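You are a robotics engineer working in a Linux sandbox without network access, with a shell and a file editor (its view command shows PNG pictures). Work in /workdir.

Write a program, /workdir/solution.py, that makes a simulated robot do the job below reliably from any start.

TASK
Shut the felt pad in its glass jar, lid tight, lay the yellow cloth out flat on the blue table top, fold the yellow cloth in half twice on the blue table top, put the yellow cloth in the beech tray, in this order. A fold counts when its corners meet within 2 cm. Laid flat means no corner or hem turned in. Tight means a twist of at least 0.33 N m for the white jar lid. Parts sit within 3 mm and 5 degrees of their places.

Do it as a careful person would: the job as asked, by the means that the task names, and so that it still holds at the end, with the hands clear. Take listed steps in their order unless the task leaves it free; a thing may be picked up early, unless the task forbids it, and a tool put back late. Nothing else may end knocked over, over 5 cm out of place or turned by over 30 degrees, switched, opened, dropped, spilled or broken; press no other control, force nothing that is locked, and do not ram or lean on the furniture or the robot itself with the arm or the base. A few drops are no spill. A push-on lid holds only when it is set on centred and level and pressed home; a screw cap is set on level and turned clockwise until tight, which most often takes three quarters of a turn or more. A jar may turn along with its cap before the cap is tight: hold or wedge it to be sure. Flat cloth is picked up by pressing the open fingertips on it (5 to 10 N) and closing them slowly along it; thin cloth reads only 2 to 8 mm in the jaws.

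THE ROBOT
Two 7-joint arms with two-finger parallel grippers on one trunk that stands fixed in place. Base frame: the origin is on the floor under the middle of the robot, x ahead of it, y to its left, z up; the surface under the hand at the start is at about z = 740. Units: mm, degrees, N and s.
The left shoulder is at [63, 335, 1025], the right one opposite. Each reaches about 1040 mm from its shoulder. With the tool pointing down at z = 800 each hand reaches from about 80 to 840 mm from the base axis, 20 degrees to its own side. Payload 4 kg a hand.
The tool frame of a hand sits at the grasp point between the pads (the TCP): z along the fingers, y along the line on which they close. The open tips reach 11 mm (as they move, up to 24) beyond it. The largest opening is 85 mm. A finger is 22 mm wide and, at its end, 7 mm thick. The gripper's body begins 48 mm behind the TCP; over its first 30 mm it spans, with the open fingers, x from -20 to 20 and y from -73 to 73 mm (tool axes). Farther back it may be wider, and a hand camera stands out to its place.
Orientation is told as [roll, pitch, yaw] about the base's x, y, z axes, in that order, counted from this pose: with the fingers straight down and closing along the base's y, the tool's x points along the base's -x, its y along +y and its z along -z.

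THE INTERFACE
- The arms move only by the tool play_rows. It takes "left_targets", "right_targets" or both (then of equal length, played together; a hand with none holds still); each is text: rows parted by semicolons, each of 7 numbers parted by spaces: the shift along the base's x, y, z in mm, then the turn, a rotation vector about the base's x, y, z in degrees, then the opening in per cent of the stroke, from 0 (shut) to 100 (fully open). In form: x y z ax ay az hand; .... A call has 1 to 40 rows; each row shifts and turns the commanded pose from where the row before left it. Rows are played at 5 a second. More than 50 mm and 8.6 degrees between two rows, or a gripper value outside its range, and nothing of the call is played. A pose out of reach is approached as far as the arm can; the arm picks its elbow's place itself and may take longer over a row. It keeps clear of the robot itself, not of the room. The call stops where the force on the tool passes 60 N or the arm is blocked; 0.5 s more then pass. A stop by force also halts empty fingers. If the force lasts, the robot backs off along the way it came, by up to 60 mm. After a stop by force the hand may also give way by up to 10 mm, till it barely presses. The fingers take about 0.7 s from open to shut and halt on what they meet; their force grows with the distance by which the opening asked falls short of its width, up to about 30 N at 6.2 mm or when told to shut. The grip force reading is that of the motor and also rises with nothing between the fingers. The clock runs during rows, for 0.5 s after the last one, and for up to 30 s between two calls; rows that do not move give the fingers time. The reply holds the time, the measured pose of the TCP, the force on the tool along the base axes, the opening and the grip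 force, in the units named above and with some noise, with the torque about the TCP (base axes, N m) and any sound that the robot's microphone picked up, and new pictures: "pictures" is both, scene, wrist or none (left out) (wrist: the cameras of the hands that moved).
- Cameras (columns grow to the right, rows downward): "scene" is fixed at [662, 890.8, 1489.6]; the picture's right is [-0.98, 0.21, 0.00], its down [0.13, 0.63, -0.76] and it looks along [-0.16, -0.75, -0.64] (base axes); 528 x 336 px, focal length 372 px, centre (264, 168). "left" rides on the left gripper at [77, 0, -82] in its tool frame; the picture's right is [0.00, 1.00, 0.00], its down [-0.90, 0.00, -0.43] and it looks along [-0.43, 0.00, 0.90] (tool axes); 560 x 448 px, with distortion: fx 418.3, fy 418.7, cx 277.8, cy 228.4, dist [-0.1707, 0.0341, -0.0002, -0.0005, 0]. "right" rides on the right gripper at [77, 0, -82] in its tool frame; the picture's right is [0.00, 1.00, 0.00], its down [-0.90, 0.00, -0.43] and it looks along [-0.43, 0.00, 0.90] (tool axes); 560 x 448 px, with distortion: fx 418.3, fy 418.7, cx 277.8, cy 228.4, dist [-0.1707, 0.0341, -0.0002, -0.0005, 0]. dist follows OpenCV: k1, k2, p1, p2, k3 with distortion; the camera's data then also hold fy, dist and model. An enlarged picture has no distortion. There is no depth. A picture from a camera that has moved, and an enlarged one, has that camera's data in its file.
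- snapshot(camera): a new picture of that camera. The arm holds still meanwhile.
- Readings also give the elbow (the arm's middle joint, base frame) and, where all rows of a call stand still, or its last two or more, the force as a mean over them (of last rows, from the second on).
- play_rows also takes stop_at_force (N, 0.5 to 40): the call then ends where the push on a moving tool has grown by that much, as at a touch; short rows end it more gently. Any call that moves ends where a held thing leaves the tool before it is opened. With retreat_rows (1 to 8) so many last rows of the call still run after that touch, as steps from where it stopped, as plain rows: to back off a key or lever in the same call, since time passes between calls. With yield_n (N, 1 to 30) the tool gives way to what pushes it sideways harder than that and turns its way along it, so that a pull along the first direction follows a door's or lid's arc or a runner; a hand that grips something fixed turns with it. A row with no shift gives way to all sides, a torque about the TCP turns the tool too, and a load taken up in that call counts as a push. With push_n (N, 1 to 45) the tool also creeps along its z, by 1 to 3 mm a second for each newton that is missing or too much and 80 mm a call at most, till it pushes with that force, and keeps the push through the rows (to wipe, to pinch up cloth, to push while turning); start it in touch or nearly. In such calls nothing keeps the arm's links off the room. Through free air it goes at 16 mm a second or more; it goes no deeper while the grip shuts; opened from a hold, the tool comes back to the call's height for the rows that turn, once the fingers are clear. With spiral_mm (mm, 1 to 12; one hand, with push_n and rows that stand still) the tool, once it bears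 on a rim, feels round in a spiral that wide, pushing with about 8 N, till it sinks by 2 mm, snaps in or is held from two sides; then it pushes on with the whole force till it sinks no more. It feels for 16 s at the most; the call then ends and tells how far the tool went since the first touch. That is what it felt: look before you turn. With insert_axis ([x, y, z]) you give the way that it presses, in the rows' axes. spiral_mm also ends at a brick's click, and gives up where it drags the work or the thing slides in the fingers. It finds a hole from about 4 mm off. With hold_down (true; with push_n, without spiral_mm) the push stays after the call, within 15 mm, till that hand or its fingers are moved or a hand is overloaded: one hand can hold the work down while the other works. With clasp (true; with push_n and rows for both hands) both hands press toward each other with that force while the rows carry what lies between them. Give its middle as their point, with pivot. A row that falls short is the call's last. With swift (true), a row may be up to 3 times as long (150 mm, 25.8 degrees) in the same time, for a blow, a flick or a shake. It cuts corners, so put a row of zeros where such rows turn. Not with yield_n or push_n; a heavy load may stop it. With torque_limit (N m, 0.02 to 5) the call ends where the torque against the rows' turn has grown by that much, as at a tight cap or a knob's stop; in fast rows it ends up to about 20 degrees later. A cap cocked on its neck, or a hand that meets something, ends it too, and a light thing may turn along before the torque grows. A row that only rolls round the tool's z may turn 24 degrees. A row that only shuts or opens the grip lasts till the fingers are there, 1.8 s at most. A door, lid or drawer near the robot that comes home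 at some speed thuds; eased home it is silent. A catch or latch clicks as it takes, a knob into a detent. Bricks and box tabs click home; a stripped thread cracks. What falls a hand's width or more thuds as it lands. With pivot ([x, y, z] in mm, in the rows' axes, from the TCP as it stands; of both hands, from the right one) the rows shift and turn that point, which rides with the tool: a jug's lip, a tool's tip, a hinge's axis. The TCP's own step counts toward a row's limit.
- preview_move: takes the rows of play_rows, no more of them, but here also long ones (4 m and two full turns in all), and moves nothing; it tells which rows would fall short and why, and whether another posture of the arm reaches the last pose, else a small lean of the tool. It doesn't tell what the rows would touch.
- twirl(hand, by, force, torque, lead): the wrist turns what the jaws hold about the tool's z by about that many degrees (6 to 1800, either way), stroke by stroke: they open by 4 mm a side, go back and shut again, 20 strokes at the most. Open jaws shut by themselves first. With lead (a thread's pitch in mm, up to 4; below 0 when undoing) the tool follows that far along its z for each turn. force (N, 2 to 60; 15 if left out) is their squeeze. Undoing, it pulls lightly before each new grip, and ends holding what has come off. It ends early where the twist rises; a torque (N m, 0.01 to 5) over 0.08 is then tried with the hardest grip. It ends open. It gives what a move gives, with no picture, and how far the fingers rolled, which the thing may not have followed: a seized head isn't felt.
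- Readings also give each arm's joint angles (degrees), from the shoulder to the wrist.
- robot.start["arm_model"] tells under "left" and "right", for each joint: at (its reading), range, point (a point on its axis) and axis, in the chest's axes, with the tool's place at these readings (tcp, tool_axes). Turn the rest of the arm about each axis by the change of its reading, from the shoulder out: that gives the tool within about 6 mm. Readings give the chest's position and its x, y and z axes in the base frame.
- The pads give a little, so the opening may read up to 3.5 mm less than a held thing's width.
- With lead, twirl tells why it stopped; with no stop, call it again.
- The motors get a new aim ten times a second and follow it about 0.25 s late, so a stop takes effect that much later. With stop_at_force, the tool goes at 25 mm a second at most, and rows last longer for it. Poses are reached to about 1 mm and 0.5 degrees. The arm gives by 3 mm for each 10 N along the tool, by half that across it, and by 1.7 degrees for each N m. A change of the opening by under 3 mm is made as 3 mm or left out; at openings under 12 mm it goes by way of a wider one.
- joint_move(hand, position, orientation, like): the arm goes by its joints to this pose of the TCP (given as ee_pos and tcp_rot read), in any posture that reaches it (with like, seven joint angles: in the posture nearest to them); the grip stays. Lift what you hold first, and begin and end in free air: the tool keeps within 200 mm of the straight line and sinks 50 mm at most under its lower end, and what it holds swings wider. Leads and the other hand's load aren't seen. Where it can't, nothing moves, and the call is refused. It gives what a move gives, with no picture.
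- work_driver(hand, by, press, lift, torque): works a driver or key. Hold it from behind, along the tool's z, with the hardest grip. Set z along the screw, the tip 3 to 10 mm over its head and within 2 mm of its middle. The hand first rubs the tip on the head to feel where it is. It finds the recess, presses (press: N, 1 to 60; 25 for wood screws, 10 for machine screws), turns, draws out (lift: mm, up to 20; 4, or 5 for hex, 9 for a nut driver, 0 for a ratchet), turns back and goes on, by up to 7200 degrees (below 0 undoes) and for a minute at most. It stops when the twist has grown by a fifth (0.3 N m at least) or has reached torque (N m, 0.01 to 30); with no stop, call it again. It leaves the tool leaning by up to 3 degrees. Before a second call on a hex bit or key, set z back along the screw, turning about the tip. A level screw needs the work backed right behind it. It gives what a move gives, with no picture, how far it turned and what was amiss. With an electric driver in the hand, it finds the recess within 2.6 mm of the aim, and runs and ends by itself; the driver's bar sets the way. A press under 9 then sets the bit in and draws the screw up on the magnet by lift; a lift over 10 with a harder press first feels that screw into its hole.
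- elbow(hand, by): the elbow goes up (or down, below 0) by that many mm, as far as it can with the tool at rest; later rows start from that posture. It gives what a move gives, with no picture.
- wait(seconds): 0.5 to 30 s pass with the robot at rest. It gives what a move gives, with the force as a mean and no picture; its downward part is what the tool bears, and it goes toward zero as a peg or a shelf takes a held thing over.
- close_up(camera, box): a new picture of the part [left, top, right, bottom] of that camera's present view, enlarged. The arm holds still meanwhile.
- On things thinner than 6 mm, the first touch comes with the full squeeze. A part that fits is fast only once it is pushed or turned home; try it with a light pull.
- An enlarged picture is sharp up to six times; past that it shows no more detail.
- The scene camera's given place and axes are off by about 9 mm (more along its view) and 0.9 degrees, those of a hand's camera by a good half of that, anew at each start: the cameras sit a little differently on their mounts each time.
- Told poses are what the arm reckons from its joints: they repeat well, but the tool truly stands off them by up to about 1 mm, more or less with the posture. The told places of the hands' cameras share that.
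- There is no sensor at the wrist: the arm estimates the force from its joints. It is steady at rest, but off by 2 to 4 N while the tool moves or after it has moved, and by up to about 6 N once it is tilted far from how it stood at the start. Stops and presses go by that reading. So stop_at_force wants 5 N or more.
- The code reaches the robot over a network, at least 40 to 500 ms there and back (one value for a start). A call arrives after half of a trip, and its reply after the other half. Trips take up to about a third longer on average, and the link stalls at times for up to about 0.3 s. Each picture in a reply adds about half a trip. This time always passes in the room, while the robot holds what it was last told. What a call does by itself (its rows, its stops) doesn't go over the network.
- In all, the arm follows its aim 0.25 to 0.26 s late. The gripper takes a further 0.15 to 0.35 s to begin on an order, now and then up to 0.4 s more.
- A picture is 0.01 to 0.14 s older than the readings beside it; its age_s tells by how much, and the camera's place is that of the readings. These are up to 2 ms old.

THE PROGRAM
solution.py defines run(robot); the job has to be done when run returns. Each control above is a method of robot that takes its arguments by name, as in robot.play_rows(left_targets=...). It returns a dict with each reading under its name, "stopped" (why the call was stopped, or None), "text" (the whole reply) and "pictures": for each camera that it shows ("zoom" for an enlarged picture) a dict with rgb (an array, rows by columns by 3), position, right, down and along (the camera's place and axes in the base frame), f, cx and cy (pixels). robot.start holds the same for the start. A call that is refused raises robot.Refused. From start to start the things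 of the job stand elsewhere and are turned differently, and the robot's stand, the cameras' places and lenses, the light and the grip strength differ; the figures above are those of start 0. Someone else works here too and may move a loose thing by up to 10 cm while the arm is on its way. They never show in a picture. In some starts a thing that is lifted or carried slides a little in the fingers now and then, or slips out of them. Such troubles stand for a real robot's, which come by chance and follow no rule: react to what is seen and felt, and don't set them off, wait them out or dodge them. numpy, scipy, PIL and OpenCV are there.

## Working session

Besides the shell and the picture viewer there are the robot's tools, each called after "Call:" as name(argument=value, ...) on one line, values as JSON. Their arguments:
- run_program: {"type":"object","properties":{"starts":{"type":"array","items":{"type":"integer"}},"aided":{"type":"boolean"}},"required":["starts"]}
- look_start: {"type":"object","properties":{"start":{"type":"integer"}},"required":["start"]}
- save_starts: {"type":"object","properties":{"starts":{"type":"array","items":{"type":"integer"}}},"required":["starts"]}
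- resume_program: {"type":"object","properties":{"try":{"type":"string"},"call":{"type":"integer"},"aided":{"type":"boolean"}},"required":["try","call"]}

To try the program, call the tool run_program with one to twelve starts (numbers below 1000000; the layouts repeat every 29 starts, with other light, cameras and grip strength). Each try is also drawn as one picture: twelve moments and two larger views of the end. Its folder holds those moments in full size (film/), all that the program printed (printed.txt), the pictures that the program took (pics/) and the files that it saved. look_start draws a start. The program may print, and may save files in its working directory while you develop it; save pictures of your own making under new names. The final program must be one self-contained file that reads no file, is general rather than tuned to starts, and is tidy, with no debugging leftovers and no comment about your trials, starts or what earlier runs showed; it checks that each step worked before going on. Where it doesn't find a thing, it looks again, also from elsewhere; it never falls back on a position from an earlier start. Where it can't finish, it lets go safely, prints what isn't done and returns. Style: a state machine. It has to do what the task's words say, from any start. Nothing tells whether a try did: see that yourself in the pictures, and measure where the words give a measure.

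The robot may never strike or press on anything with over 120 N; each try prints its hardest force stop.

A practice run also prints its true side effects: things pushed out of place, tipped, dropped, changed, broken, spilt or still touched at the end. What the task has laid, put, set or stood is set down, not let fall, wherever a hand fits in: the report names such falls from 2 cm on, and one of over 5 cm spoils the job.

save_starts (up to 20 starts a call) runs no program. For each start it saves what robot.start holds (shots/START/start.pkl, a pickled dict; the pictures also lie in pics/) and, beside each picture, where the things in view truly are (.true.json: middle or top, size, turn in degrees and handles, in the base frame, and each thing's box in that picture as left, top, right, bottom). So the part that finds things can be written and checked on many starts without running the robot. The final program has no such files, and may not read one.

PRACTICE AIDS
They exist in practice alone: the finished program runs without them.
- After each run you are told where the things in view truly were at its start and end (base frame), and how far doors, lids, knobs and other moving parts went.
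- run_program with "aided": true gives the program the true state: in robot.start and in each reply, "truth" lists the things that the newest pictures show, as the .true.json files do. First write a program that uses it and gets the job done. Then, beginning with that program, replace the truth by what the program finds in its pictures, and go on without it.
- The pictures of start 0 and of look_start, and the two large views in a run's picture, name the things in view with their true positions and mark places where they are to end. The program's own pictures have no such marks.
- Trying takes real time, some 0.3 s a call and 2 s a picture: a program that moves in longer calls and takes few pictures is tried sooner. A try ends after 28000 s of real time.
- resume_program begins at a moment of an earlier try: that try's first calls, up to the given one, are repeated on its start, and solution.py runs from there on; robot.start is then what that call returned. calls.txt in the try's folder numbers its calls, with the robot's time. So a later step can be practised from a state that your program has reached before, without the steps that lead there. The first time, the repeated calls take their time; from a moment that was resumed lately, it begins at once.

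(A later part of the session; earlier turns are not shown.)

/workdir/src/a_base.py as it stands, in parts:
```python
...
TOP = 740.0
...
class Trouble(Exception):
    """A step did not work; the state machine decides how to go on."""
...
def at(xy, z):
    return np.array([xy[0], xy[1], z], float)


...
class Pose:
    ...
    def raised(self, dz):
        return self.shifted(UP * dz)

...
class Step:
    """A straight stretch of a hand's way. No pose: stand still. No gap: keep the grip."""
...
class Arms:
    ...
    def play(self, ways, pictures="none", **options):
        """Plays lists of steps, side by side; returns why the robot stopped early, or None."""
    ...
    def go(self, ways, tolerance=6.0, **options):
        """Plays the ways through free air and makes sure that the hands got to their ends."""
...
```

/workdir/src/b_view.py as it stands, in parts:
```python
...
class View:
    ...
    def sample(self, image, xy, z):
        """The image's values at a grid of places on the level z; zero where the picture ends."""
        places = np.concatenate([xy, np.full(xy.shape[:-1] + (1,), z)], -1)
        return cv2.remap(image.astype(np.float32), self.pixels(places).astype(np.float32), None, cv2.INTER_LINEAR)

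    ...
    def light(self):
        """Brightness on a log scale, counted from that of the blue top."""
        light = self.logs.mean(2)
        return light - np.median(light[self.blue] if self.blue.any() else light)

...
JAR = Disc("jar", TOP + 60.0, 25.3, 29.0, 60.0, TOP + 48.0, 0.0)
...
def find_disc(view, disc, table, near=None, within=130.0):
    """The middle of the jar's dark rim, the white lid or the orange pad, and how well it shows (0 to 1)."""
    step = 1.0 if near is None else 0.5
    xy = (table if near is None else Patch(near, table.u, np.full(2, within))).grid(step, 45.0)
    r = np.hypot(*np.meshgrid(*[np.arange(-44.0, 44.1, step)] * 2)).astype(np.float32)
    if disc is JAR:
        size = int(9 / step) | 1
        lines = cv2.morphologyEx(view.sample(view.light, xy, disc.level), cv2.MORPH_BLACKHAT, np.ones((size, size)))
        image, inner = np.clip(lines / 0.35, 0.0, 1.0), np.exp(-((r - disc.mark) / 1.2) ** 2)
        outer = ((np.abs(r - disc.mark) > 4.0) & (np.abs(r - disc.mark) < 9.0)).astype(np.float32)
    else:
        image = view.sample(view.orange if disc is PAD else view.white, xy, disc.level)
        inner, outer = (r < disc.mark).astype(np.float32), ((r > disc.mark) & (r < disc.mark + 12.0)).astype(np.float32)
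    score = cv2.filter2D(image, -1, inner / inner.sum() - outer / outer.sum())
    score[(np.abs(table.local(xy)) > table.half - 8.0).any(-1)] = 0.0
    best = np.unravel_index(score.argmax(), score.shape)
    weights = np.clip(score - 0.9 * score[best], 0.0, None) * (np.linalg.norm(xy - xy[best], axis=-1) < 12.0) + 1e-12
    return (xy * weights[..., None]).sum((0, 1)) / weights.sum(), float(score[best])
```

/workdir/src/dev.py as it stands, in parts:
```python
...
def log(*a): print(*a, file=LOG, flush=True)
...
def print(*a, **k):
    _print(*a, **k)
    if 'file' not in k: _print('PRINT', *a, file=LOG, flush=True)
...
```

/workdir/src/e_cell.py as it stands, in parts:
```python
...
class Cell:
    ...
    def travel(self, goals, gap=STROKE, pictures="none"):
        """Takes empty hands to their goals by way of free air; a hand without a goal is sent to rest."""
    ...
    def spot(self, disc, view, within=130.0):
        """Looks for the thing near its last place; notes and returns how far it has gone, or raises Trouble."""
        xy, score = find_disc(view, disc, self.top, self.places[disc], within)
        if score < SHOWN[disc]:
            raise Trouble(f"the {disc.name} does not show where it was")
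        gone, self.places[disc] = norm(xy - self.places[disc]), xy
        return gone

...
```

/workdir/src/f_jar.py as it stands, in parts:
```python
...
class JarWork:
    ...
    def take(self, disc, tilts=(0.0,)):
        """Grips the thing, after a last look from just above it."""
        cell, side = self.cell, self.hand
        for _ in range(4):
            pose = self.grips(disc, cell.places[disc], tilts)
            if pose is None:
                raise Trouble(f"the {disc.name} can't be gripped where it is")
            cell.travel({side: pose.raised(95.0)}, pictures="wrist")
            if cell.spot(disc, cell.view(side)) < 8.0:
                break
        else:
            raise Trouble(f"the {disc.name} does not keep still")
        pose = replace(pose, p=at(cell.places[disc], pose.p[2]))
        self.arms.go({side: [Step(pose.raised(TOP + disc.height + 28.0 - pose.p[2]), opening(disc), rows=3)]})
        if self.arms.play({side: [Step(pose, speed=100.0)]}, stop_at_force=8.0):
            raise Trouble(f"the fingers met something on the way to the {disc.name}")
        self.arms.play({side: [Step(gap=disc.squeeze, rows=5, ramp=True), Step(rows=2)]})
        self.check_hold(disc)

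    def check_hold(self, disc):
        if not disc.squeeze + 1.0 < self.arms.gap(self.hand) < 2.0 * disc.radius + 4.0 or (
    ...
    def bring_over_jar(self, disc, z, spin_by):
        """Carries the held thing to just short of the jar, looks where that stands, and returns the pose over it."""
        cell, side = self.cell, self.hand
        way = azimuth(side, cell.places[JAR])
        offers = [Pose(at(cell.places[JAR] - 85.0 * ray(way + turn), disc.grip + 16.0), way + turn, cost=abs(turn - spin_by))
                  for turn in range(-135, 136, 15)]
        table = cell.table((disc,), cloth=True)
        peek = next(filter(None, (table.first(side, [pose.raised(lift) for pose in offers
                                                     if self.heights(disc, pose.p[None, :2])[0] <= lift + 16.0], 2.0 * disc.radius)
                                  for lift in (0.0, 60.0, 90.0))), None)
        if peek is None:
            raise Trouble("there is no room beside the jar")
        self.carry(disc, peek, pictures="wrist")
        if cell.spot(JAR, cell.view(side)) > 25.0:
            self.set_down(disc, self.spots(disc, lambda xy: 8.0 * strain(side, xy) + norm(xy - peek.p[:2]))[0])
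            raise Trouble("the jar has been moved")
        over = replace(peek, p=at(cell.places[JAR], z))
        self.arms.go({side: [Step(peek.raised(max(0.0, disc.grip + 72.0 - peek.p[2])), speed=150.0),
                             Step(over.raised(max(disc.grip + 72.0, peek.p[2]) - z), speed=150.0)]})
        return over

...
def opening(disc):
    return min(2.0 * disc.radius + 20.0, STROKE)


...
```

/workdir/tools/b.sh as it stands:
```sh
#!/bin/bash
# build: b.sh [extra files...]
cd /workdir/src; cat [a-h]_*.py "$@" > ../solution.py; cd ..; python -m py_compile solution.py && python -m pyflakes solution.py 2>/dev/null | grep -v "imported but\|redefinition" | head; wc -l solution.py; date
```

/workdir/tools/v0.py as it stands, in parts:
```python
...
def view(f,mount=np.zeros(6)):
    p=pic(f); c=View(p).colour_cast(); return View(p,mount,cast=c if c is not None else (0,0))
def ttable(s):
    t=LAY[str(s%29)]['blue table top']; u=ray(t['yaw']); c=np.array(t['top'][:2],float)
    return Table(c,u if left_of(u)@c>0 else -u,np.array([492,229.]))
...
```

View /workdir/out/m.png

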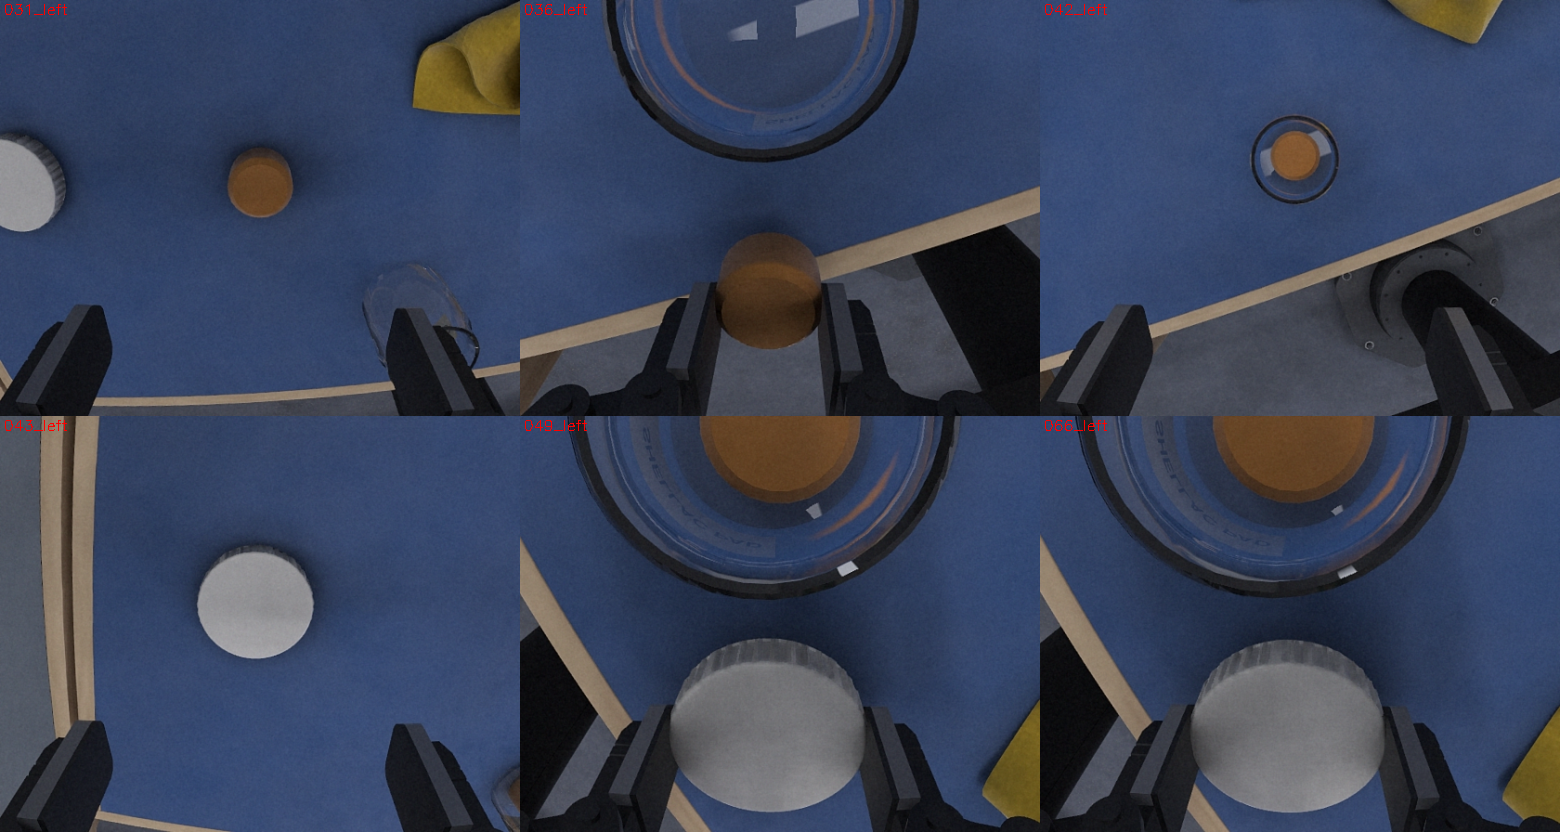

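```bash
cd /workdir; sed -n 17,85p runs/018_start7/log.txt | cut -c1-230; cat runs/018_start7/calls.txt | sed -n 34,42p | cut -c1-200
```

```text
  CAL left [-1.5  0.6 -3.7] [-0.01 -0.08  0.14] err [0.3 1.3]
STATE stand_jar n=12 t=48.6 real=43
STATE calibrate n=12 t=48.6 real=43
[13] 51.5s 8r travel<calibrate  |l [ 416.6  500.6 1059.9] h25 l[0 0] F[-2.4 -1.7 -2.9] Mz0.14 gap 85.2/0
[14] 56.6s 21r travel<calibrate {'pictures': 'wrist'} |r [ 299.3  210.3 1216.3] h63 l[-9 27] F[-2.7 -1.7 -0.3] Mz-0.29 gap 85.2/0
[15] 59.8s 10r travel<calibrate {'pictures': 'wrist'} |r [ 357.9  180.6 1216.9] h64 l[27  9] F[-2.1 -1.5  0. ] Mz0.08 gap 85.2/0
[16] 63.6s 13r travel<calibrate {'pictures': 'wrist'} |r [309.2 261.4 931.2] h3 l[12 -4] F[-1.8 -0.3 -0.7] Mz0.1 gap 85.2/0
[17] 67.6s 14r travel<calibrate {'pictures': 'wrist'} |r [373.6 284.4 919.7] h63 l[15 30] F[-2.2 -0.7  2.4] Mz0.03 gap 85.2/0
[18] 71.6s 14r travel<calibrate {'pictures': 'wrist'} |r [392.2 218.1 931.1] h124 l[-11   7] F[-3.2 -0.6  0.8] Mz-0.14 gap 85.2/0
  CAL right [-4.4 -2.8  6.5] [ 0.08 -0.02  0.12] err [-0.1  0.2]
STATE pad n=18 t=71.6 real=64
[19] 78.2s 21r travel<take  |r [ 417.1 -499.1 1060.2] h-25 l[0 0] F[-0.9 -1.8 -0.4] Mz-0.03 gap 85.2/0
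[20] 82.7s 18r travel<take {'pictures': 'wrist'} |l [296.3 362.6 872.9] h126 l[-3  4] F[-3.7  0.7 -1.2] Mz0.18 gap 85.2/0
  SPOT pad gone 2.0 err [ 0.7 -0.8]
[21] 84.6s 3r take<move  |l [298.9 363.6 791.7] h127 l[-3  4] F[-2.9  0.4 -1.5] Mz-0.02 gap 54.4/0
[22] 86.2s 1r take<move {'stop_at_force': 8.0} |l [298.9 362.7 777.6] h127 l[-3  4] F[-3.9  1.4 -0.9] Mz0.14 gap 54.4/0
[23] 89.2s 7r take<move  |l [298.9 362.7 777.8] h127 l[-3  4] F[-2.9  1.4 -2.4] Mz0.07 gap 32.8/17
[24] 96.5s 32r carry<set_down  |l [309.8 373.9 784. ] h-81 l[ 1 -5] F[-3.   0.4 -3.2] Mz0.01 gap 32.8/17
[25] 98.0s 1r set_down<move {'stop_at_force': 6.0} |l [309.8 373.6 777.7] h-81 l[ 1 -5] F[-3.8 -0.8 -0.8] Mz0.09 gap 32.8/17
      ! stopped in row 1 (left hand): the force on the tool changed by as much as was asked; the commanded pose now lies on the row's line, as far along as the tool got
[26] 101.8s 12r release<set_down  |l [309.9 374.2 872.7] h-81 l[ 1 -5] F[-4.   0.3 -2.3] Mz0.22 gap 54.4/0
[27] 105.9s 16r travel<take {'pictures': 'wrist'} |l [310.3 371.8 871.9] h9 l[0 0] F[-2.3 -0.6 -3. ] Mz0.31 gap 85.2/0
  SPOT pad gone 1.8 err [-1.7  0.4]
[28] 107.8s 3r take<put_pad_in  |l [307.7 373.2 791.6] h9 l[0 0] F[-3.1 -1.1 -0.4] Mz0.12 gap 54.4/0
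[29] 109.3s 1r take<put_pad_in {'stop_at_force': 8.0} |l [308.  372.6 777.4] h9 l[0 0] F[-1.9 -1.3 -0.8] Mz0.34 gap 54.4/0
[30] 112.7s 7r take<put_pad_in  |l [308.1 372.8 777.7] h9 l[0 0] F[-1.9 -1.3 -0.9] Mz0.34 gap 32.8/17
[31] 115.7s 10r carry<bring_over_jar {'pictures': 'wrist'} |l [312.7 348.8 792.3] h-36 l[0 0] F[-3.  -0.1 -0.9] Mz0.0 gap 32.8/17
  SPOT jar gone 1.1 err [1.  0.6]
[32] 118.0s 5r bring_over_jar<put_pad_in  |l [382.  299.5 849.2] h-37 l[0 0] F[-2.8 -0.6 -1.6] Mz0.21 gap 32.8/17
[33] 120.0s 2r put_pad_in<pad {'stop_at_force': 6.0} |l [382.2 299.7 823.2] h-36 l[0 0] F[-4.   0.2 -0.4] Mz0.07 gap 32.8/17
[34] 123.3s 8r put_pad_in<pad  |l [382.  299.6 883.2] h-36 l[0 0] F[-2.2 -0.7 -2.5] Mz0.25 gap 46.0/0
[35] 126.8s 9r travel<look {'pictures': 'wrist'} |l [332.8 305.  939.2] h-6 l[17 -2] F[-2.4 -0.7 -2.1] Mz0.22 gap 85.2/0
  SPOT jar gone 0.8 err [0.4 1.1]
  SPOT pad gone 2.1 err [0.1 0.7]
STATE pad n=35 t=126.8 real=115
STATE lid n=35 t=126.8 real=115
[36] 131.2s 8r travel<take {'pictures': 'wrist'} |l [491.2 298.8 857.5] h-5 l[0 0] F[-0.4 -1.6 -0.3] Mz0.09 gap 85.2/0
  SPOT lid gone 2.5 err [0.3 1.1]
[37] 133.0s 3r take<screw_lid_on  |l [493.4 300.3 781.6] h-5 l[0 0] F[-2.7  1.3 -1.7] Mz0.06 gap 79.2/0
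[38] 134.7s 1r take<screw_lid_on {'stop_at_force': 8.0} |l [493.9 301.  766. ] h-5 l[0 0] F[-2.3  0.9  4.1] Mz0.18 gap 80.0/2
[39] 138.2s 7r take<screw_lid_on  |l [498.1 303.9 777.9] h-5 l[1 0] F[-1.5  3.9 26.5] Mz0.21 gap 0.0/18
PRINT lid: the lid is not in the fingers
[40] 143.0s 5r let_go<make_safe  |l [497.6 303.4 778.1] h-5 l[1 0] F[-1.3  1.2 -1.7] Mz-0.07 gap 50.0/0 |r [ 416.9 -500.1 1060.3] h-25 l[0 0] F[-1.7  0.3  0.5] Mz-0.02 gap 85.2/0
[41] 145.3s 6r let_go<make_safe  |l [493.1 299.6 919. ] h-5 l[0 0] F[ 0.1 -0.1 -2.4] Mz-0.08 gap 50.0/0
STATE search n=41 t=145.3 real=127
[42] 148.4s 7r travel<look  |l [ 416.8  499.1 1058.9] h25 l[0 0] F[-3.  -1.2 -0.9] Mz0.12 gap 84.8/0
[43] 151.4s 10r travel<look {'pictures': 'wrist'} |r [ 376.8 -308.4 1247.1] h5 l[25  2] F[-1.6  1.3 -0.3] Mz-0.08 gap 85.2/0
[44] 154.3s 9r travel<look {'pictures': 'wrist'} |r [ 396.6 -111.9 1247.8] h33 l[21 14] F[-0.4 -1.7 -0.5] Mz0.13 gap 85.2/0
[45] 158.5s 11r travel<look  |r [ 416.9 -499.4 1059.9] h-25 l[0 0] F[-0.2 -0.5 -1.3] Mz-0.17 gap 85.2/0
[46] 162.4s 11r travel<look {'pictures': 'wrist'} |l [ 379.8  261.4 1247.5] h-13 l[24 -5] F[-0.7 -2.4 -3.3] Mz0.29 gap 84.8/0
  SEARCH True top [499.8 -39. ] -90.0 [501.5 232.1] tray (array([ 421. , -254.5]), 177) [421.0, -255.0, 757.0] -93.0 {'jar': array([-0.4,  1.1]), 'pad': array([-1. ,  1.9]), 'lid': array([-1. ,  2.2])}
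STATE stand_jar n=46 t=162.4 real=143
STATE pad n=46 t=162.4 real=143
STATE lid n=46 t=162.4 real=143
[47] 167.9s 13r travel<take {'pictures': 'wrist'} |l [489.  333.5 858.5] h-0 l[0 0] F[-4.4  0.1 -1.9] Mz0.16 gap 84.8/0
  SPOT lid gone 1.2 err [-0.3  1.2]
[48] 169.9s 3r take<screw_lid_on  |l [490.5 332.8 781.7] h-0 l[0 0] F[-1.  -0.9 -0.9] Mz0.17 gap 78.8/0
[49] 171.6s 1r take<screw_lid_on {'stop_at_force': 8.0} |l [490.8 331.9 762.8] h-0 l[0 0] F[-2.9 -1.2 -1.4] Mz0.16 gap 78.8/0
[50] 174.5s 7r take<screw_lid_on  |l [491.  331.5 763.8] h-0 l[0 0] F[-1.8 -0.3 -1.5] Mz0.08 gap 57.6/29
[51] 179.8s 22r carry<bring_over_jar {'pictures': 'wrist'} |l [370.6 216.9 778.5] h84 l[0 0] F[-1.7 -1.9 -1.8] Mz-0.05 gap 57.6/28
PRINT lid: the jar does not show where it was
[52] 181.5s 1r let_go<make_safe {'stop_at_force': 7.0} |l [370.9 216.4 767. ] h84 l[0 0] F[-2.1  1.5 -0.8] Mz0.16 gap 57.6/28
[53] 185.2s 5r let_go<make_safe  |l [370.9 216.4 767.1] h84 l[0 0] F[-2.2  1.5 -0.8] Mz0.17 gap 79.6/0 |r [ 417.1 -500.7 1058.7] h-25 l[0 0] F[-1.   0.8  2. ] Mz-0.02 gap 85.2/0
[54] 187.4s 6r let_go<make_safe  |l [370.5 217.  922.2] h84 l[0 0] F[-4.1 -0.1 -0.3] Mz-0.02 gap 79.6/0
STATE search n=54 t=187.4 real=166
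[55] 190.1s 9r travel<look  |l [ 416.5  499.6 1059.5] h25 l[0 0] F[-2.2 -0.7 -0.5] Mz0.09 gap 85.2/0
[56] 193.3s 11r travel<look {'pictures': 'wrist'} |r [ 378.4 -302.2 1247.6] h6 l[25  3] F[-2.2 -1.7 -0.5] Mz0.12 gap 85.2/0
[57] 196.2s 9r travel<look {'pictures': 'wrist'} |r [ 399.7 -107.2 1247.2] h34 l[21 14] F[-2.2 -1.1 -0.2] Mz0.06 gap 85.2/0
[58] 199.8s 11r travel<look  |r [ 416.3 -500.3 1059.7] h-25 l[0 0] F[-1.5 -0.8 -0.3] Mz0.0 gap 85.2/0
34 123.3 s play_rows
35 126.8 s play_rows
36 131.2 s play_rows
37 133.0 s play_rows
38 134.7 s play_rows
39 138.2 s play_rows
40 143.0 s play_rows
41 145.3 s play_rows
42 148.4 s play_rows
```

```bash
cd /workdir; sed -n 1,60p runs/018_start14/log.txt | cut -c1-200 | grep -v "^\[" 
```

```text
STATE begin n=0 t=0 real=0
STATE search n=3 t=16.1 real=15
  SEARCH True top [695.4  12.6] -90.1 [502.4 232.1] tray (array([ 730.3, -284.7]), 7) [737.0, -285.0, 757.0] -83.0 {'jar': array([-1.8,  2.9]), 'pad': array([-3.1,  1.5]), 'lid': array([-3.,  3.])}
STATE calibrate n=7 t=31.3 real=29
  CAL left [-2.7  1.1  2.2] [0.39 0.44 0.05] err [1.  0.4]
STATE stand_jar n=12 t=51.5 real=47
STATE calibrate n=12 t=51.5 real=47
  CAL right [ 1.4 -2.8 -3.5] [ 0.31 -0.03  0.04] err [0.7 0.8]
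STATE pad n=18 t=76.2 real=71
  SPOT pad gone 2.8 err [-0.6  0.3]
  SPOT jar gone 1.4 err [1.9 0.2]
  SPOT jar gone 1.0 err [0.9 0. ]
  SPOT pad gone 6.1 err [1.  0.3]
STATE pad n=28 t=107.1 real=99
STATE lid n=28 t=107.1 real=99
  SPOT lid gone 4.7 err [ 0.5 -0.1]
PRINT lid: the jar does not show where it was
STATE search n=36 t=129.6 real=124
  SEARCH True top [700.6  10.1] -89.9 [502.5 231.7] tray (array([ 737.1, -285.4]), 7) [737.0, -285.0, 757.0] -83.0 {'jar': array([0.4, 1.3]), 'pad': array([2.7, 5.3]), 'lid': array([-0. ,  1.3])}
```

```bash
cd /workdir; python - <<'E'
import re
p='src/b_view.py'; s=open(p).read()
old='''    score = cv2.filter2D(image, -1, inner / inner.sum() - outer / outer.sum())
'''
new='''    shown = view.sample(np.ones(view.light.shape), xy, disc.level)
    means = [cv2.filter2D(image, -1, part) / np.maximum(cv2.filter2D(shown, -1, part), 0.4 * part.sum())
             for part in (inner, outer)]
    score = means[0] - means[1]
'''
assert old in s; open(p,'w').write(s.replace(old,new))
p='src/f_jar.py'; s=open(p).read()
old=s[s.index('            cell.travel({side: pose.raised(95.0)}, pictures="wrist")'):s.index('        self.arms.play({side: [Step(gap=disc.squeeze, rows=5')]
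new='''            cell.travel({side: pose.raised(95.0)}, pictures="wrist")
            if cell.spot(disc, cell.view(side)) > 8.0:
                continue
            pose = replace(pose, p=at(cell.places[disc], pose.p[2]))
            self.arms.go({side: [Step(pose.raised(TOP + disc.height + 28.0 - pose.p[2]), opening(disc), rows=3), Step(rows=2)]},
                         pictures="wrist")
            if cell.spot(disc, cell.view(side)) < 7.0:
                break
        else:
            raise Trouble(f"the {disc.name} does not keep still")
        if self.arms.play({side: [Step(pose, speed=100.0)]}, stop_at_force=8.0) or self.arms.pose(side).p[2] > pose.p[2] + 2.5:
            raise Trouble(f"the fingers met something on the way to the {disc.name}")
'''
s=s.replace(old,new)
old='''                             Step(over.raised(max(disc.grip + 72.0, peek.p[2]) - z), speed=150.0)]})
'''
new='''                             Step(over.raised(max(disc.grip + 72.0, peek.p[2]) - z), speed=150.0), Step(rows=2)]}, pictures="wrist")
'''
assert old in s; s=s.replace(old,new)
open(p,'w').write(s)
E
cat > /tmp/t.py <<'E'
exec(open('/workdir/tools/v0.py').read())
T=ttable(0)
for n in (36,49,66,42):
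    v=view(f'/workdir/runs/018_start0/pics/{n:03d}_left.png',np.array([2.9,-5,3.5,0.06,-0.36,-0.22]))
    print(n,find_disc(v,JAR,T,np.array([453.,191])))
E
python /tmp/t.py; tools/b.sh dev.py
```

```text
36 (array([451.19, 192.09]), 0.7147207260131836)
49 (array([450.69, 191.21]), 0.579326868057251)
66 (array([449.56, 193.33]), 0.5978238582611084)
42 (array([451.38, 191.92]), 0.702599287033081)
1813 solution.py
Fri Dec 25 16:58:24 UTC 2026
```

Call:
run_program(starts=[0,7,14,2,10,11], aided=true)

```text
start 0: the program ran to its end; ended at 329 s after 96 calls; force stops 0; side effects: none; picture: runs/019_start0/film.png
truly, at the start (base frame, mm): glass jar middle [453.0, 191.0, 770.0], turned -68.0 degrees; felt pad middle [549.0, 279.0, 752.0], turned -8.0 degrees; white jar lid middle [563.0, 424.0, 747.0], turned -176.0 degrees; yellow cloth middle [593.0, 35.0, 763.0], its own corners [[574.0, 23.0, 741.0], [547.0, -93.0, 741.0], [671.0, 83.0, 741.0], [580.0, 193.0, 741.0]], 27% lying open; cloth tray top [573.0, -310.0, 746.0], turned -62.0 degrees; beech tray middle [573.0, -310.0, 757.0], turned -62.0 degrees
truly, at the end (base frame, mm): glass jar middle [459.0, 188.0, 770.0], turned -155.0 degrees; felt pad middle [459.0, 185.0, 758.0], turned -110.0 degrees; white jar lid middle [459.0, 188.0, 796.0], turned 178.0 degrees; yellow cloth middle [593.0, 35.0, 763.0], its own corners [[574.0, 23.0, 741.0], [547.0, -93.0, 741.0], [671.0, 83.0, 741.0], [580.0, 193.0, 741.0]], 27% lying open; cloth tray top [573.0, -310.0, 746.0], turned -62.0 degrees; beech tray middle [573.0, -310.0, 757.0], turned -62.0 degrees
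lid: the lid did not sit level on the jar
lid: the lid did not sit level on the jar
lid: the lid did not sit level on the jar

start 7: the program ran to its end; ended at 342 s after 101 calls; force stops 0; side effects: none; picture: runs/019_start7/film.png
truly, at the start (base frame, mm): glass jar middle [381.0, 299.0, 770.0], turned 128.0 degrees; felt pad middle [298.0, 364.0, 752.0], turned 154.0 degrees; white jar lid middle [493.0, 299.0, 747.0], turned -155.0 degrees; yellow cloth middle [469.0, 27.0, 766.0], its own corners [[457.0, 13.0, 741.0], [423.0, -101.0, 741.0], [555.0, -61.0, 741.0], [531.0, 160.0, 741.0]], 27% lying open; blue table top top [500.0, -40.0, 740.0], turned 90.0 degrees; cloth tray top [421.0, -255.0, 746.0], turned -93.0 degrees; beech tray middle [421.0, -255.0, 757.0], turned -93.0 degrees
truly, at the end (base frame, mm): glass jar middle [390.0, 332.0, 770.0], turned 79.0 degrees; white jar lid middle [390.0, 332.0, 796.0], turned -110.0 degrees; yellow cloth middle [469.0, 27.0, 766.0], its own corners [[457.0, 13.0, 741.0], [423.0, -101.0, 741.0], [555.0, -61.0, 741.0], [531.0, 160.0, 741.0]], 27% lying open; blue table top top [500.0, -40.0, 740.0], turned 90.0 degrees; cloth tray top [421.0, -255.0, 746.0], turned -93.0 degrees; beech tray middle [421.0, -255.0, 757.0], turned -93.0 degrees; short maple divider middle [215.0, 642.0, 769.0], turned -90.0 degrees; short maple divider middle [215.0, 672.0, 769.0], turned -90.0 degrees
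pad: the pad does not keep still
tighten: stopped in row 6 (right hand): the held thing left the tool; the commanded pose is now the measured one

start 14: the program ran to its end; ended at 356 s after 108 calls; force stops 0; side effects: none; picture: runs/019_start14/film.png
truly, at the start (base frame, mm): glass jar middle [724.0, 261.0, 770.0], turned 117.0 degrees; felt pad middle [502.0, 148.0, 752.0], turned -169.0 degrees; white jar lid middle [620.0, 305.0, 747.0], turned 122.0 degrees; yellow cloth middle [693.0, 32.0, 761.0], its own corners [[663.0, 40.0, 741.0], [612.0, -66.0, 741.0], [771.0, 5.0, 741.0], [724.0, 128.0, 741.0]], 26% lying open; blue table top top [700.0, 10.0, 740.0], turned 90.0 degrees; cloth tray top [737.0, -285.0, 746.0], turned -83.0 degrees; beech tray middle [737.0, -285.0, 757.0], turned -83.0 degrees
truly, at the end (base frame, mm): glass jar middle [728.0, 259.0, 770.0], turned 0.0 degrees; white jar lid middle [728.0, 259.0, 796.0], turned 62.0 degrees; yellow cloth middle [693.0, 32.0, 761.0], its own corners [[663.0, 40.0, 741.0], [612.0, -66.0, 741.0], [771.0, 5.0, 741.0], [724.0, 128.0, 741.0]], 26% lying open; cloth tray top [737.0, -285.0, 746.0], turned -83.0 degrees
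lid: the lid did not sit level on the jar

start 2: the program ran to its end; ended at 354 s after 136 calls; force stops 0; side effects: none; picture: runs/019_start2/film.png
truly, at the start (base frame, mm): glass jar middle [612.0, 187.0, 770.0], turned -160.0 degrees; felt pad middle [550.0, 278.0, 752.0], turned -2.0 degrees; white jar lid middle [770.0, 248.0, 747.0], turned 6.0 degrees; yellow cloth middle [717.0, 25.0, 761.0], its own corners [[686.0, 22.0, 741.0], [735.0, -98.0, 766.0], [781.0, -11.0, 741.0], [741.0, 164.0, 741.0]], 25% lying open; blue table top top [700.0, -90.0, 740.0], turned 90.0 degrees; cloth tray top [753.0, -402.0, 746.0], turned -69.0 degrees; beech tray middle [753.0, -402.0, 757.0], turned -69.0 degrees
truly, at the end (base frame, mm): glass jar middle [612.0, 178.0, 770.0], turned 120.0 degrees; white jar lid middle [612.0, 178.0, 796.0], turned 39.0 degrees; yellow cloth middle [717.0, 25.0, 761.0], its own corners [[686.0, 22.0, 741.0], [735.0, -98.0, 766.0], [781.0, -11.0, 741.0], [741.0, 164.0, 741.0]], 25% lying open; blue table top top [700.0, -90.0, 740.0], turned 90.0 degrees; cloth tray top [753.0, -402.0, 746.0], turned -69.0 degrees

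start 10: the program ran to its end; ended at 172 s after 49 calls; force stops 0; side effects: none; picture: runs/019_start10/film.png
truly, at the start (base frame, mm): glass jar middle [376.0, 822.0, 770.0], turned 17.0 degrees; felt pad middle [342.0, 448.0, 752.0], turned -150.0 degrees; white jar lid middle [282.0, 733.0, 747.0], turned -102.0 degrees; yellow cloth middle [511.0, 524.0, 763.0], its own corners [[494.0, 505.0, 741.0], [559.0, 387.0, 741.0], [627.0, 573.0, 741.0], [461.0, 667.0, 741.0]], 26% lying open; blue table top top [559.0, 502.0, 740.0], turned 135.0 degrees; cloth tray top [730.0, 332.0, 746.0], turned -76.0 degrees; short maple divider middle [-125.0, 783.0, 769.0], turned -45.0 degrees
truly, at the end (base frame, mm): glass jar middle [372.0, 597.0, 770.0], turned 0.0 degrees; felt pad middle [342.0, 448.0, 752.0], turned -150.0 degrees; white jar lid middle [282.0, 733.0, 747.0], turned -102.0 degrees; yellow cloth middle [511.0, 524.0, 763.0], its own corners [[494.0, 505.0, 741.0], [559.0, 387.0, 741.0], [627.0, 573.0, 741.0], [461.0, 667.0, 741.0]], 26% lying open; blue table top top [559.0, 502.0, 740.0], turned 135.0 degrees; cloth tray top [730.0, 332.0, 746.0], turned -76.0 degrees
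calibrate: a hand fell short of its aim
calibrate: a hand fell short of its aim
calibrate: a hand fell short of its aim
Not done: the pad is not in the jar; the lid is not tight; the cloth has not lain flat; the cloth is not folded twice; the cloth is not in the tray

start 11: the program ran to its end; ended at 321 s after 101 calls; force stops 0; side effects: none; picture: runs/019_start11/film.png
truly, at the start (base frame, mm): glass jar middle [520.0, -343.0, 770.0], turned -46.0 degrees; felt pad middle [613.0, -231.0, 752.0], turned 45.0 degrees; white jar lid middle [638.0, -448.0, 747.0], turned 46.0 degrees; yellow cloth middle [412.0, -560.0, 766.0], its own corners [[394.0, -544.0, 741.0], [275.0, -571.0, 741.0], [464.0, -671.0, 741.0], [557.0, -535.0, 741.0]], 21% lying open; blue table top top [431.0, -559.0, 740.0], turned 45.0 degrees; cloth tray top [186.0, -709.0, 746.0], turned -120.0 degrees; short maple divider middle [712.0, 125.0, 769.0], turned -135.0 degrees; short maple divider middle [733.0, 146.0, 769.0], turned -135.0 degrees; beech tray middle [186.0, -709.0, 757.0], turned -120.0 degrees
truly, at the end (base frame, mm): glass jar middle [517.0, -348.0, 770.0], turned -163.0 degrees; white jar lid middle [517.0, -348.0, 796.0], turned 30.0 degrees; yellow cloth middle [412.0, -560.0, 766.0], its own corners [[394.0, -544.0, 741.0], [275.0, -571.0, 741.0], [464.0, -671.0, 741.0], [557.0, -535.0, 741.0]], 21% lying open; cloth tray top [186.0, -709.0, 746.0], turned -120.0 degrees
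lid: the lid did not sit level on the jar
```

```bash
cd /workdir; cat > tools/l.sh <<'E'
#!/bin/bash
# l.sh run from-pattern nlines [width]
grep -m1 -A${3:-40} -- "$2" runs/$1/log.txt | sed "s/{'pictures': 'wrist'}/P/; s/'stop_at_force'/saf/; s/'torque_limit'/tq/; s/'push_n'/push/; s/the force on the tool changed.*/FORCE/; s/; the commanded pose.*//; s/  */ /g; s/\[ /[/g" | cut -c1-${4:-200}
E
chmod +x tools/l.sh; tools/l.sh 019_start2 "STATE lid" 125 170
```

```text
STATE lid n=30 t=97.4 real=115
[31] 101.5s 9r travel<take P |l [771.8 246. 857.9] h-37 l[0 0] F[-1.6 -0.3 -0.4] Mz0.03 gap 85.0/0
 SPOT lid gone 2.9 err [1.2 0.8]
[32] 103.3s 5r take<screw_lid_on P |l [771.2 248.3 781.6] h-37 l[0 0] F[-3.6 -1.5 -1.1] Mz0.07 gap 79.1/0
 SPOT lid gone 0.5 err [1.5 0.4]
[33] 105.0s 1r take<screw_lid_on {saf: 8.0} |l [771.1 249.1 762.9] h-37 l[0 0] F[-0.6 -2.7 -2.3] Mz-0.04 gap 79.1/0
[34] 107.9s 7r take<screw_lid_on |l [771.1 249. 763.2] h-37 l[0 0] F[-1. -2.3 -2.6] Mz-0.03 gap 58.4/28
[35] 113.9s 27r carry<bring_over_jar P |l [590.7 105.9 778.8] h75 l[0 0] F[-0.5 -2.7 -0.7] Mz0.12 gap 58.4/28
 SPOT jar gone 0.5 err [1.4 1.9]
[36] 116.2s 7r bring_over_jar<screw_lid_on P |l [613.5 189.1 835. ] h75 l[0 0] F[-2.6 -0.6 -0.9] Mz0.11 gap 58.4/28
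[37] 117.9s 3r screw_lid_on<lid {saf: 6.0} |l [613.6 188.5 816.4] h75 l[0 0] F[-1.8 -2.5 0.1] Mz0.19 gap 58.4/28
 ! stopped in row 3 (left hand): FORCE
[38] 124.7s 31r screw_lid_on<lid {push: 10.0, tq: 0.3} |l [615. 187.3 813.8] h-154 l[0 0] F[-4.5 -2.6 9.2] Mz0.15 gap 58.4/27
[39] 134.8s 38r screw_lid_on<lid |l [610.5 188.6 807.9] h55 l[0 0] F[-0.7 -1.1 -0.8] Mz-0.1 gap 58.8/27
[40] 135.5s 1r screw_lid_on<lid |l [613.7 188.8 813.4] h56 l[0 0] F[-1.1 -1.5 -2.7] Mz-0.1 gap 58.8/28
[41] 136.8s 27r screw_lid_on<lid {push: 10.0, tq: 0.3} |l [614.9 188.8 807.8] h40 l[0 0] F[-1.5 -0.2 -1.5] Mz0.19 gap 58.8/27
 ! stopped in row 4 (left hand): the torque grew by the amount asked
[42] 140.7s 12r release<screw_lid_on |l [615. 188.7 903.1] h40 l[0 0] F[-1.9 -1.7 0.1] Mz0.03 gap 78.4/0
STATE tighten n=42 t=140.7 real=177
[43] 142.5s 6r travel<tighten |l [584.5 161.1 942.8] h44 l[0 0] F[-0.9 -2. -0.6] Mz0.13 gap 85.0/0
[44] 150.7s joint_move swing<tighten |r [557. 134.6 904.7] h43 l[51 49] F[-1. -1.8 0.4] Mz0.11 gap 85.0/0
[45] 152.1s 4r tighten<tighten |r [556.5 135.4 794.4] h44 l[52 49] F[-1.8 -0.7 -0.6] Mz-0.09 gap 85.0/0
[46] Nones snapshot view<tighten {'camera': 'left'}
 SPOT shut jar gone 3.1 err [1.4 1.6] jar [615.0, 188.0, 770.0] yaw -177.0 tilt 0 lid [615.0, 188.0, 798.0] yaw -127.0 tilt 0
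[47] 156.0s 4r tighten<tighten {saf: 9.0} |r [607.2 180.9 771.9] h44 l[51 49] F[-1.3 -0.9 1.4] Mz0.02 gap 85.0/0
[48] 159.0s 8r tighten<tighten |r [607.1 180.8 772.2] h44 l[51 49] F[-1.7 -0.8 1.3] Mz-0.04 gap 56.7/28
[49] 160.7s 6r strokes<tighten |l [616.7 190.2 838.1] h65 l[0 0] F[-1.3 -1.7 -1.4] Mz0.09 gap 74.5/0
[50] 162.3s 2r strokes<tighten {saf: 8.0} |l [615.5 189.1 812.6] h65 l[0 0] F[-1. -2.5 -0.7] Mz0.09 gap 74.5/0
[51] 164.9s 7r strokes<tighten |l [615.6 189.2 813.2] h66 l[0 0] F[-1. -1.3 -1. ] Mz0.16 gap 58.8/28
[52] 168.2s 14r strokes<tighten {tq: 0.6} |l [616.8 189.2 812.8] h21 l[0 0] F[-5.9 -2. -1.8] Mz0.06 gap 58.8/27
[53] 171.0s 10r strokes<tighten |l [616.1 189.3 812.7] h66 l[0 0] F[-2.8 -3. -1.3] Mz0.0 gap 74.9/0
[54] 173.6s 7r strokes<tighten |l [616.1 189.2 813.1] h66 l[0 0] F[-2.1 -3.5 -1.1] Mz0.01 gap 58.1/27
[55] 176.9s 14r strokes<tighten {tq: 0.6} |l [616. 189.5 812.6] h21 l[0 0] F[-0.8 0.7 -0.9] Mz0.13 gap 58.1/28
[56] 179.8s 10r strokes<tighten |l [616.6 189.7 813.1] h66 l[0 0] F[-1.8 -1.1 -0.7] Mz0.0 gap 74.5/0
[57] 182.6s 7r strokes<tighten |l [616.9 189.8 813.2] h65 l[0 0] F[-2.7 -0.3 -0.2] Mz-0.01 gap 57.7/27
[58] 186.1s 14r strokes<tighten {tq: 0.6} |l [616.8 189.5 812.8] h33 l[0 0] F[-1.6 -1.6 -1.9] Mz0.1 gap 57.7/27
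 ! stopped in row 11 (left hand): the torque grew by the amount asked
[59] 188.7s 9r strokes<tighten |l [616.5 189.2 812.6] h66 l[0 0] F[-2.1 -1.4 -1.6] Mz0.13 gap 73.8/0
[60] 191.2s 7r strokes<tighten |l [616.7 189.4 812.9] h66 l[0 0] F[-1.7 -1.2 -0.6] Mz0.11 gap 58.1/27
[61] 194.2s 14r strokes<tighten {tq: 0.6} |l [616.2 188.6 813. ] h46 l[0 0] F[-2.4 -1.1 -0.7] Mz-0.26 gap 58.1/27
 ! stopped in row 8 (left hand): the torque grew by the amount asked
[62] 196.3s 7r strokes<tighten |l [616.5 190. 813.4] h66 l[0 0] F[-2. -2.6 -0.5] Mz0.09 gap 74.5/0
[63] 198.9s 7r strokes<tighten |l [616.5 189.9 813.3] h66 l[0 0] F[-2. -2.7 -0.4] Mz0.08 gap 57.7/28
[64] 200.0s 14r strokes<tighten {tq: 0.6} |l [616.5 189.7 813.3] h63 l[0 0] F[-1. 0.3 0.5] Mz-0.12 gap 57.7/28
 ! stopped in row 3 (left hand): the torque grew by the amount asked
[65] 201.8s 5r strokes<tighten |l [616.4 190.2 812.5] h66 l[0 0] F[-1.3 -0.6 -1.3] Mz0.04 gap 74.9/0
[66] 204.5s 7r strokes<tighten |l [616.7 189.9 813.6] h66 l[0 0] F[-0.7 -1.6 1.1] Mz-0.02 gap 58.1/27
[67] 205.5s 14r strokes<tighten {tq: 0.6} |l [616.8 189.6 813.5] h64 l[0 0] F[-1. -2.9 0. ] Mz-0.28 gap 58.1/27
 ! stopped in row 3 (left hand): the torque grew by the amount asked
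[68] 207.3s 5r strokes<tighten |l [616.6 190. 813.6] h66 l[0 0] F[-0.8 -1.7 -1. ] Mz-0.08 gap 74.5/0
[69] 209.8s 7r strokes<tighten |l [616.8 190. 813.7] h66 l[0 0] F[-0.9 -1.2 1.7] Mz-0.07 gap 58.4/28
[70] 210.8s 14r strokes<tighten {tq: 0.6} |l [617.1 189.8 813.7] h64 l[0 0] F[-0.2 -0.2 -0.7] Mz-0.11 gap 58.4/27
 ! stopped in row 3 (left hand): the torque grew by the amount asked
[71] 212.6s 5r strokes<tighten |l [615.6 190. 812.4] h66 l[0 0] F[-1.2 -1.4 1.1] Mz0.11 gap 74.5/0
[72] 215.3s 7r strokes<tighten |l [616.4 189.6 813.2] h66 l[0 0] F[-2. -2.3 -1.3] Mz0.01 gap 58.4/27
[73] 216.3s 14r strokes<tighten {tq: 0.6} |l [616.5 189.1 813.2] h64 l[0 0] F[-0.1 -1.9 0.6] Mz-0.05 gap 58.4/27
 ! stopped in row 3 (left hand): the torque grew by the amount asked
[74] 218.2s 5r strokes<tighten |l [616.4 189.3 813.2] h66 l[0 0] F[-2.3 -2.3 0.4] Mz0.08 gap 74.5/0
[75] 220.6s 7r strokes<tighten |l [616.4 189.7 813.2] h66 l[0 0] F[-1.5 -1.2 1.4] Mz-0.02 gap 58.8/27
[76] 221.7s 14r strokes<tighten {tq: 0.6} |l [616.9 189.1 813.2] h64 l[0 0] F[-0.4 -1.5 0.5] Mz-0.12 gap 58.8/27
 ! stopped in row 3 (left hand): the torque grew by the amount asked
[77] 223.6s 5r strokes<tighten |l [616.7 189.9 813.2] h66 l[0 0] F[-2.5 -0.4 -0.9] Mz-0.02 gap 74.9/0
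[78] 226.2s 7r strokes<tighten |l [616.6 189.8 813.4] h66 l[0 0] F[-1. 0.6 -0.3] Mz0.0 gap 58.8/27
[79] 227.2s 14r strokes<tighten {tq: 0.6} |l [617.2 189.2 813.5] h64 l[0 0] F[0.2 0.2 -0.5] Mz-0.05 gap 58.8/27
 ! stopped in row 3 (left hand): the torque grew by the amount asked
[80] 228.9s 5r strokes<tighten |l [615.9 189.5 812.5] h66 l[0 0] F[-1.1 -1.9 0. ] Mz0.07 gap 74.9/0
[81] 231.7s 7r strokes<tighten |l [616.8 189.3 813. ] h66 l[0 0] F[-1. -1.8 -0.1] Mz0.1 gap 58.8/28
[82] 232.7s 14r strokes<tighten {tq: 0.6} |l [617.1 188.3 813.2] h65 l[0 0] F[-0.7 -1.5 -1.3] Mz-0.01 gap 58.8/27
 ! stopped in row 3 (left hand): the torque grew by the amount asked
[83] 234.4s 5r strokes<tighten |l [616.2 190.2 813.1] h66 l[0 0] F[-2.6 -0.6 -1.2] Mz-0.13 gap 74.9/0
[84] 237.4s 7r strokes<tighten |l [616.7 190.3 813.4] h66 l[0 0] F[1.3 -2.2 0.4] Mz-0.09 gap 58.8/27
[85] 238.3s 14r strokes<tighten {tq: 0.6} |l [617.1 189.5 813.4] h65 l[0 0] F[-0.3 -3. 0.3] Mz-0.02 gap 58.8/27
 ! stopped in row 3 (left hand): the torque grew by the amount asked
[86] 240.1s 5r strokes<tighten |l [617.1 190.2 813.4] h66 l[0 0] F[-0.3 -0.8 -1.9] Mz-0.02 gap 74.9/0
[87] 242.8s 9r tighten<tighten |l [616.2 190.5 943.3] h44 l[0 0] F[-2.2 0. -1.6] Mz0.01 gap 85.0/0
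[88] 246.5s 13r tighten<tighten |r [559.5 135.9 905.3] h43 l[52 49] F[-0.7 0.5 -1.2] Mz-0.16 gap 85.0/0
[89] 254.1s joint_move swing<tighten |r [416.8 -500.1 1059.9] h-25 l[0 0] F[-1.9 0. 0.8] Mz0.18 gap 85.0/0
STATE tighten n=89 t=254.1 real=376
[90] 255.7s 5r travel<tighten |l [586.9 161.8 942.9] h43 l[0 0] F[1.8 -2.7 -0.5] Mz-0.01 gap 85.0/0
[91] 263.2s joint_move swing<tighten |r [560. 135.7 904.7] h43 l[51 49] F[-0.8 -0.3 -0.4] Mz-0.03 gap 85.0/0
[92] 264.5s 4r tighten<tighten |r [559.6 136. 794.4] h44 l[52 49] F[-1.7 -2. 1.3] Mz0.11 gap 85.0/0
[93] Nones snapshot view<tighten {'camera': 'left'}
 SPOT shut jar gone 1.8 err [1.6 1.8] jar [615.0, 186.0, 770.0] yaw 157.0 tilt 0 lid [615.0, 186.0, 796.0] yaw 75.0 tilt 0
[94] 268.2s 4r tighten<tighten {saf: 9.0} |r [607.9 179.2 772. ] h44 l[52 49] F[-0.7 -1.5 2.7] Mz0.19 gap 85.0/0
[95] 271.2s 8r tighten<tighten |r [607.7 179.1 772.2] h43 l[51 49] F[-0.9 -1.2 3.1] Mz0.07 gap 56.7/28
[96] 272.9s 6r strokes<tighten |l [616.7 188.2 837.9] h66 l[0 0] F[-0.7 -1.8 -0.5] Mz0.03 gap 74.5/0
[97] 274.5s 2r strokes<tighten {saf: 8.0} |l [616.5 187.9 813. ] h65 l[0 0] F[-1.1 -1. -1.4] Mz0.02 gap 74.5/0
[98] 276.9s 7r strokes<tighten |l [616.6 187.8 813.1] h65 l[0 0] F[-1.1 -1. -0.6] Mz0.03 gap 58.8/27
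[99] 278.0s 14r strokes<tighten {tq: 0.6} |l [616. 187.1 813.1] h61 l[0 0] F[-1.3 -3. -0.8] Mz-0.29 gap 58.8/27
 ! stopped in row 3 (left hand): the torque grew by the amount asked
[100] 279.7s 5r strokes<tighten |l [616.5 187.8 812.3] h66 l[0 0] F[-1.5 -1.3 -1.6] Mz0.01 gap 74.9/0
[101] 282.5s 7r strokes<tighten |l [616.5 187.9 813.7] h66 l[0 0] F[-3.2 -0.4 0.5] Mz-0.01 gap 58.1/28
[102] 283.8s 14r strokes<tighten {tq: 0.6} |l [616.3 187.5 813.7] h61 l[0 0] F[-1.8 -0.8 -1. ] Mz-0.13 gap 58.1/27
 ! stopped in row 3 (left hand): the torque grew by the amount asked
[103] 285.5s 5r strokes<tighten |l [616.7 187.2 812.5] h66 l[0 0] F[-3.3 -2.6 -0.3] Mz0.12 gap 73.8/0
[104] 288.2s 7r strokes<tighten |l [616.2 187.8 812.8] h66 l[0 0] F[-0.1 -2.3 -1.5] Mz0.14 gap 57.7/27
[105] 289.3s 14r strokes<tighten {tq: 0.6} |l [616.6 187.1 812.8] h62 l[0 0] F[-1.5 -2.4 -2.1] Mz-0.07 gap 57.7/26
 ! stopped in row 3 (left hand): the torque grew by the amount asked
[106] 291.3s 5r strokes<tighten |l [616.8 188.3 813.3] h66 l[0 0] F[-0.3 -0.7 -0.8] Mz0.09 gap 73.8/0
[107] 294.0s 7r strokes<tighten |l [616.9 188.2 813.6] h66 l[0 0] F[-1.3 -1. -0.8] Mz0.11 gap 58.4/27
[108] 295.0s 14r strokes<tighten {tq: 0.6} |l [617.3 187.7 813.4] h64 l[0 0] F[-1.3 -1.3 0.2] Mz-0.12 gap 58.4/27
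 ! stopped in row 3 (left hand): the torque grew by the amount asked
[109] 296.8s 5r strokes<tighten |l [616.2 188.3 812.7] h66 l[0 0] F[-2.5 -1.4 -0.3] Mz0.04 gap 74.5/0
[110] 299.2s 7r strokes<tighten |l [616.6 187.8 813.4] h66 l[0 0] F[-2.5 -2.8 1. ] Mz0.08 gap 58.4/27
[111] 300.3s 14r strokes<tighten {tq: 0.6} |l [616.6 187. 813.6] h64 l[0 0] F[-1. -3.5 -1.2] Mz-0.13 gap 58.4/26
 ! stopped in row 3 (left hand): the torque grew by the amount asked
[112] 302.1s 5r strokes<tighten |l [617.2 188.2 813.3] h66 l[0 0] F[-1.2 -1.2 -1. ] Mz0.06 gap 74.5/0
[113] 304.5s 7r strokes<tighten |l [617. 188.3 813.4] h66 l[0 0] F[-0.9 -1.7 -0.6] Mz0.05 gap 58.8/27
[114] 305.4s 14r strokes<tighten {tq: 0.6} |l [616.9 187.4 813.2] h64 l[0 0] F[-1.9 -2.5 -0.6] Mz-0.08 gap 58.8/27
 ! stopped in row 3 (left hand): the torque grew by the amount asked
[115] 307.2s 5r strokes<tighten |l [616.9 188.3 813.2] h66 l[0 0] F[-1. -1.4 -0.8] Mz0.06 gap 74.9/0
[116] 309.8s 7r strokes<tighten |l [616.8 188.3 813.1] h66 l[0 0] F[-1.2 -1.5 -0.3] Mz0.06 gap 58.8/27
[117] 310.8s 14r strokes<tighten {tq: 0.6} |l [616.5 187.3 812.9] h64 l[0 0] F[-2.4 -2.1 -1. ] Mz-0.08 gap 58.8/27
 ! stopped in row 3 (left hand): the torque grew by the amount asked
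[118] 312.7s 5r strokes<tighten |l [616.9 188. 813.4] h66 l[0 0] F[-2.7 -1.4 0.5] Mz0.05 gap 74.9/0
[119] 315.7s 7r strokes<tighten |l [617. 188.1 813.4] h66 l[0 0] F[-4. -2. 0.1] Mz0.0 gap 58.8/27
[120] 316.6s 14r strokes<tighten {tq: 0.6} |l [616.4 187.9 813.4] h64 l[0 0] F[-2.6 -1.3 -1.1] Mz-0.16 gap 58.8/26
 ! stopped in row 3 (left hand): the torque grew by the amount asked
[121] 318.6s 5r strokes<tighten |l [616.7 188.1 812.9] h66 l[0 0] F[-1.7 -0.8 0.6] Mz0.02 gap 74.9/0
[122] 321.2s 7r strokes<tighten |l [616.4 188.3 813.6] h66 l[0 0] F[-1.7 -1.2 1.1] Mz0.02 gap 58.4/28
[123] 322.2s 14r strokes<tighten {tq: 0.6} |l [616.5 188. 813.6] h64 l[0 0] F[-2.8 -0.5 -0.1] Mz-0.33 gap 58.4/27
 ! stopped in row 3 (left hand): the torque grew by the amount asked
[124] 324.1s 5r strokes<tighten |l [616.9 188.3 812.3] h66 l[0 0] F[-0.8 -1.6 -0.4] Mz0.08 gap 74.9/0
[125] 326.9s 7r strokes<tighten |l [616.4 188.7 812.9] h66 l[0 0] F[-0.9 -1.6 -0.6] Mz0.06 gap 58.1/28
[126] 327.9s 14r strokes<tighten {tq: 0.6} |l [616.1 188.4 813. ] h64 l[0 0] F[-0.9 -1.4 -1.8] Mz-0.26 gap 58.1/27
 ! stopped in row 3 (left hand): the torque grew by the amount asked
```

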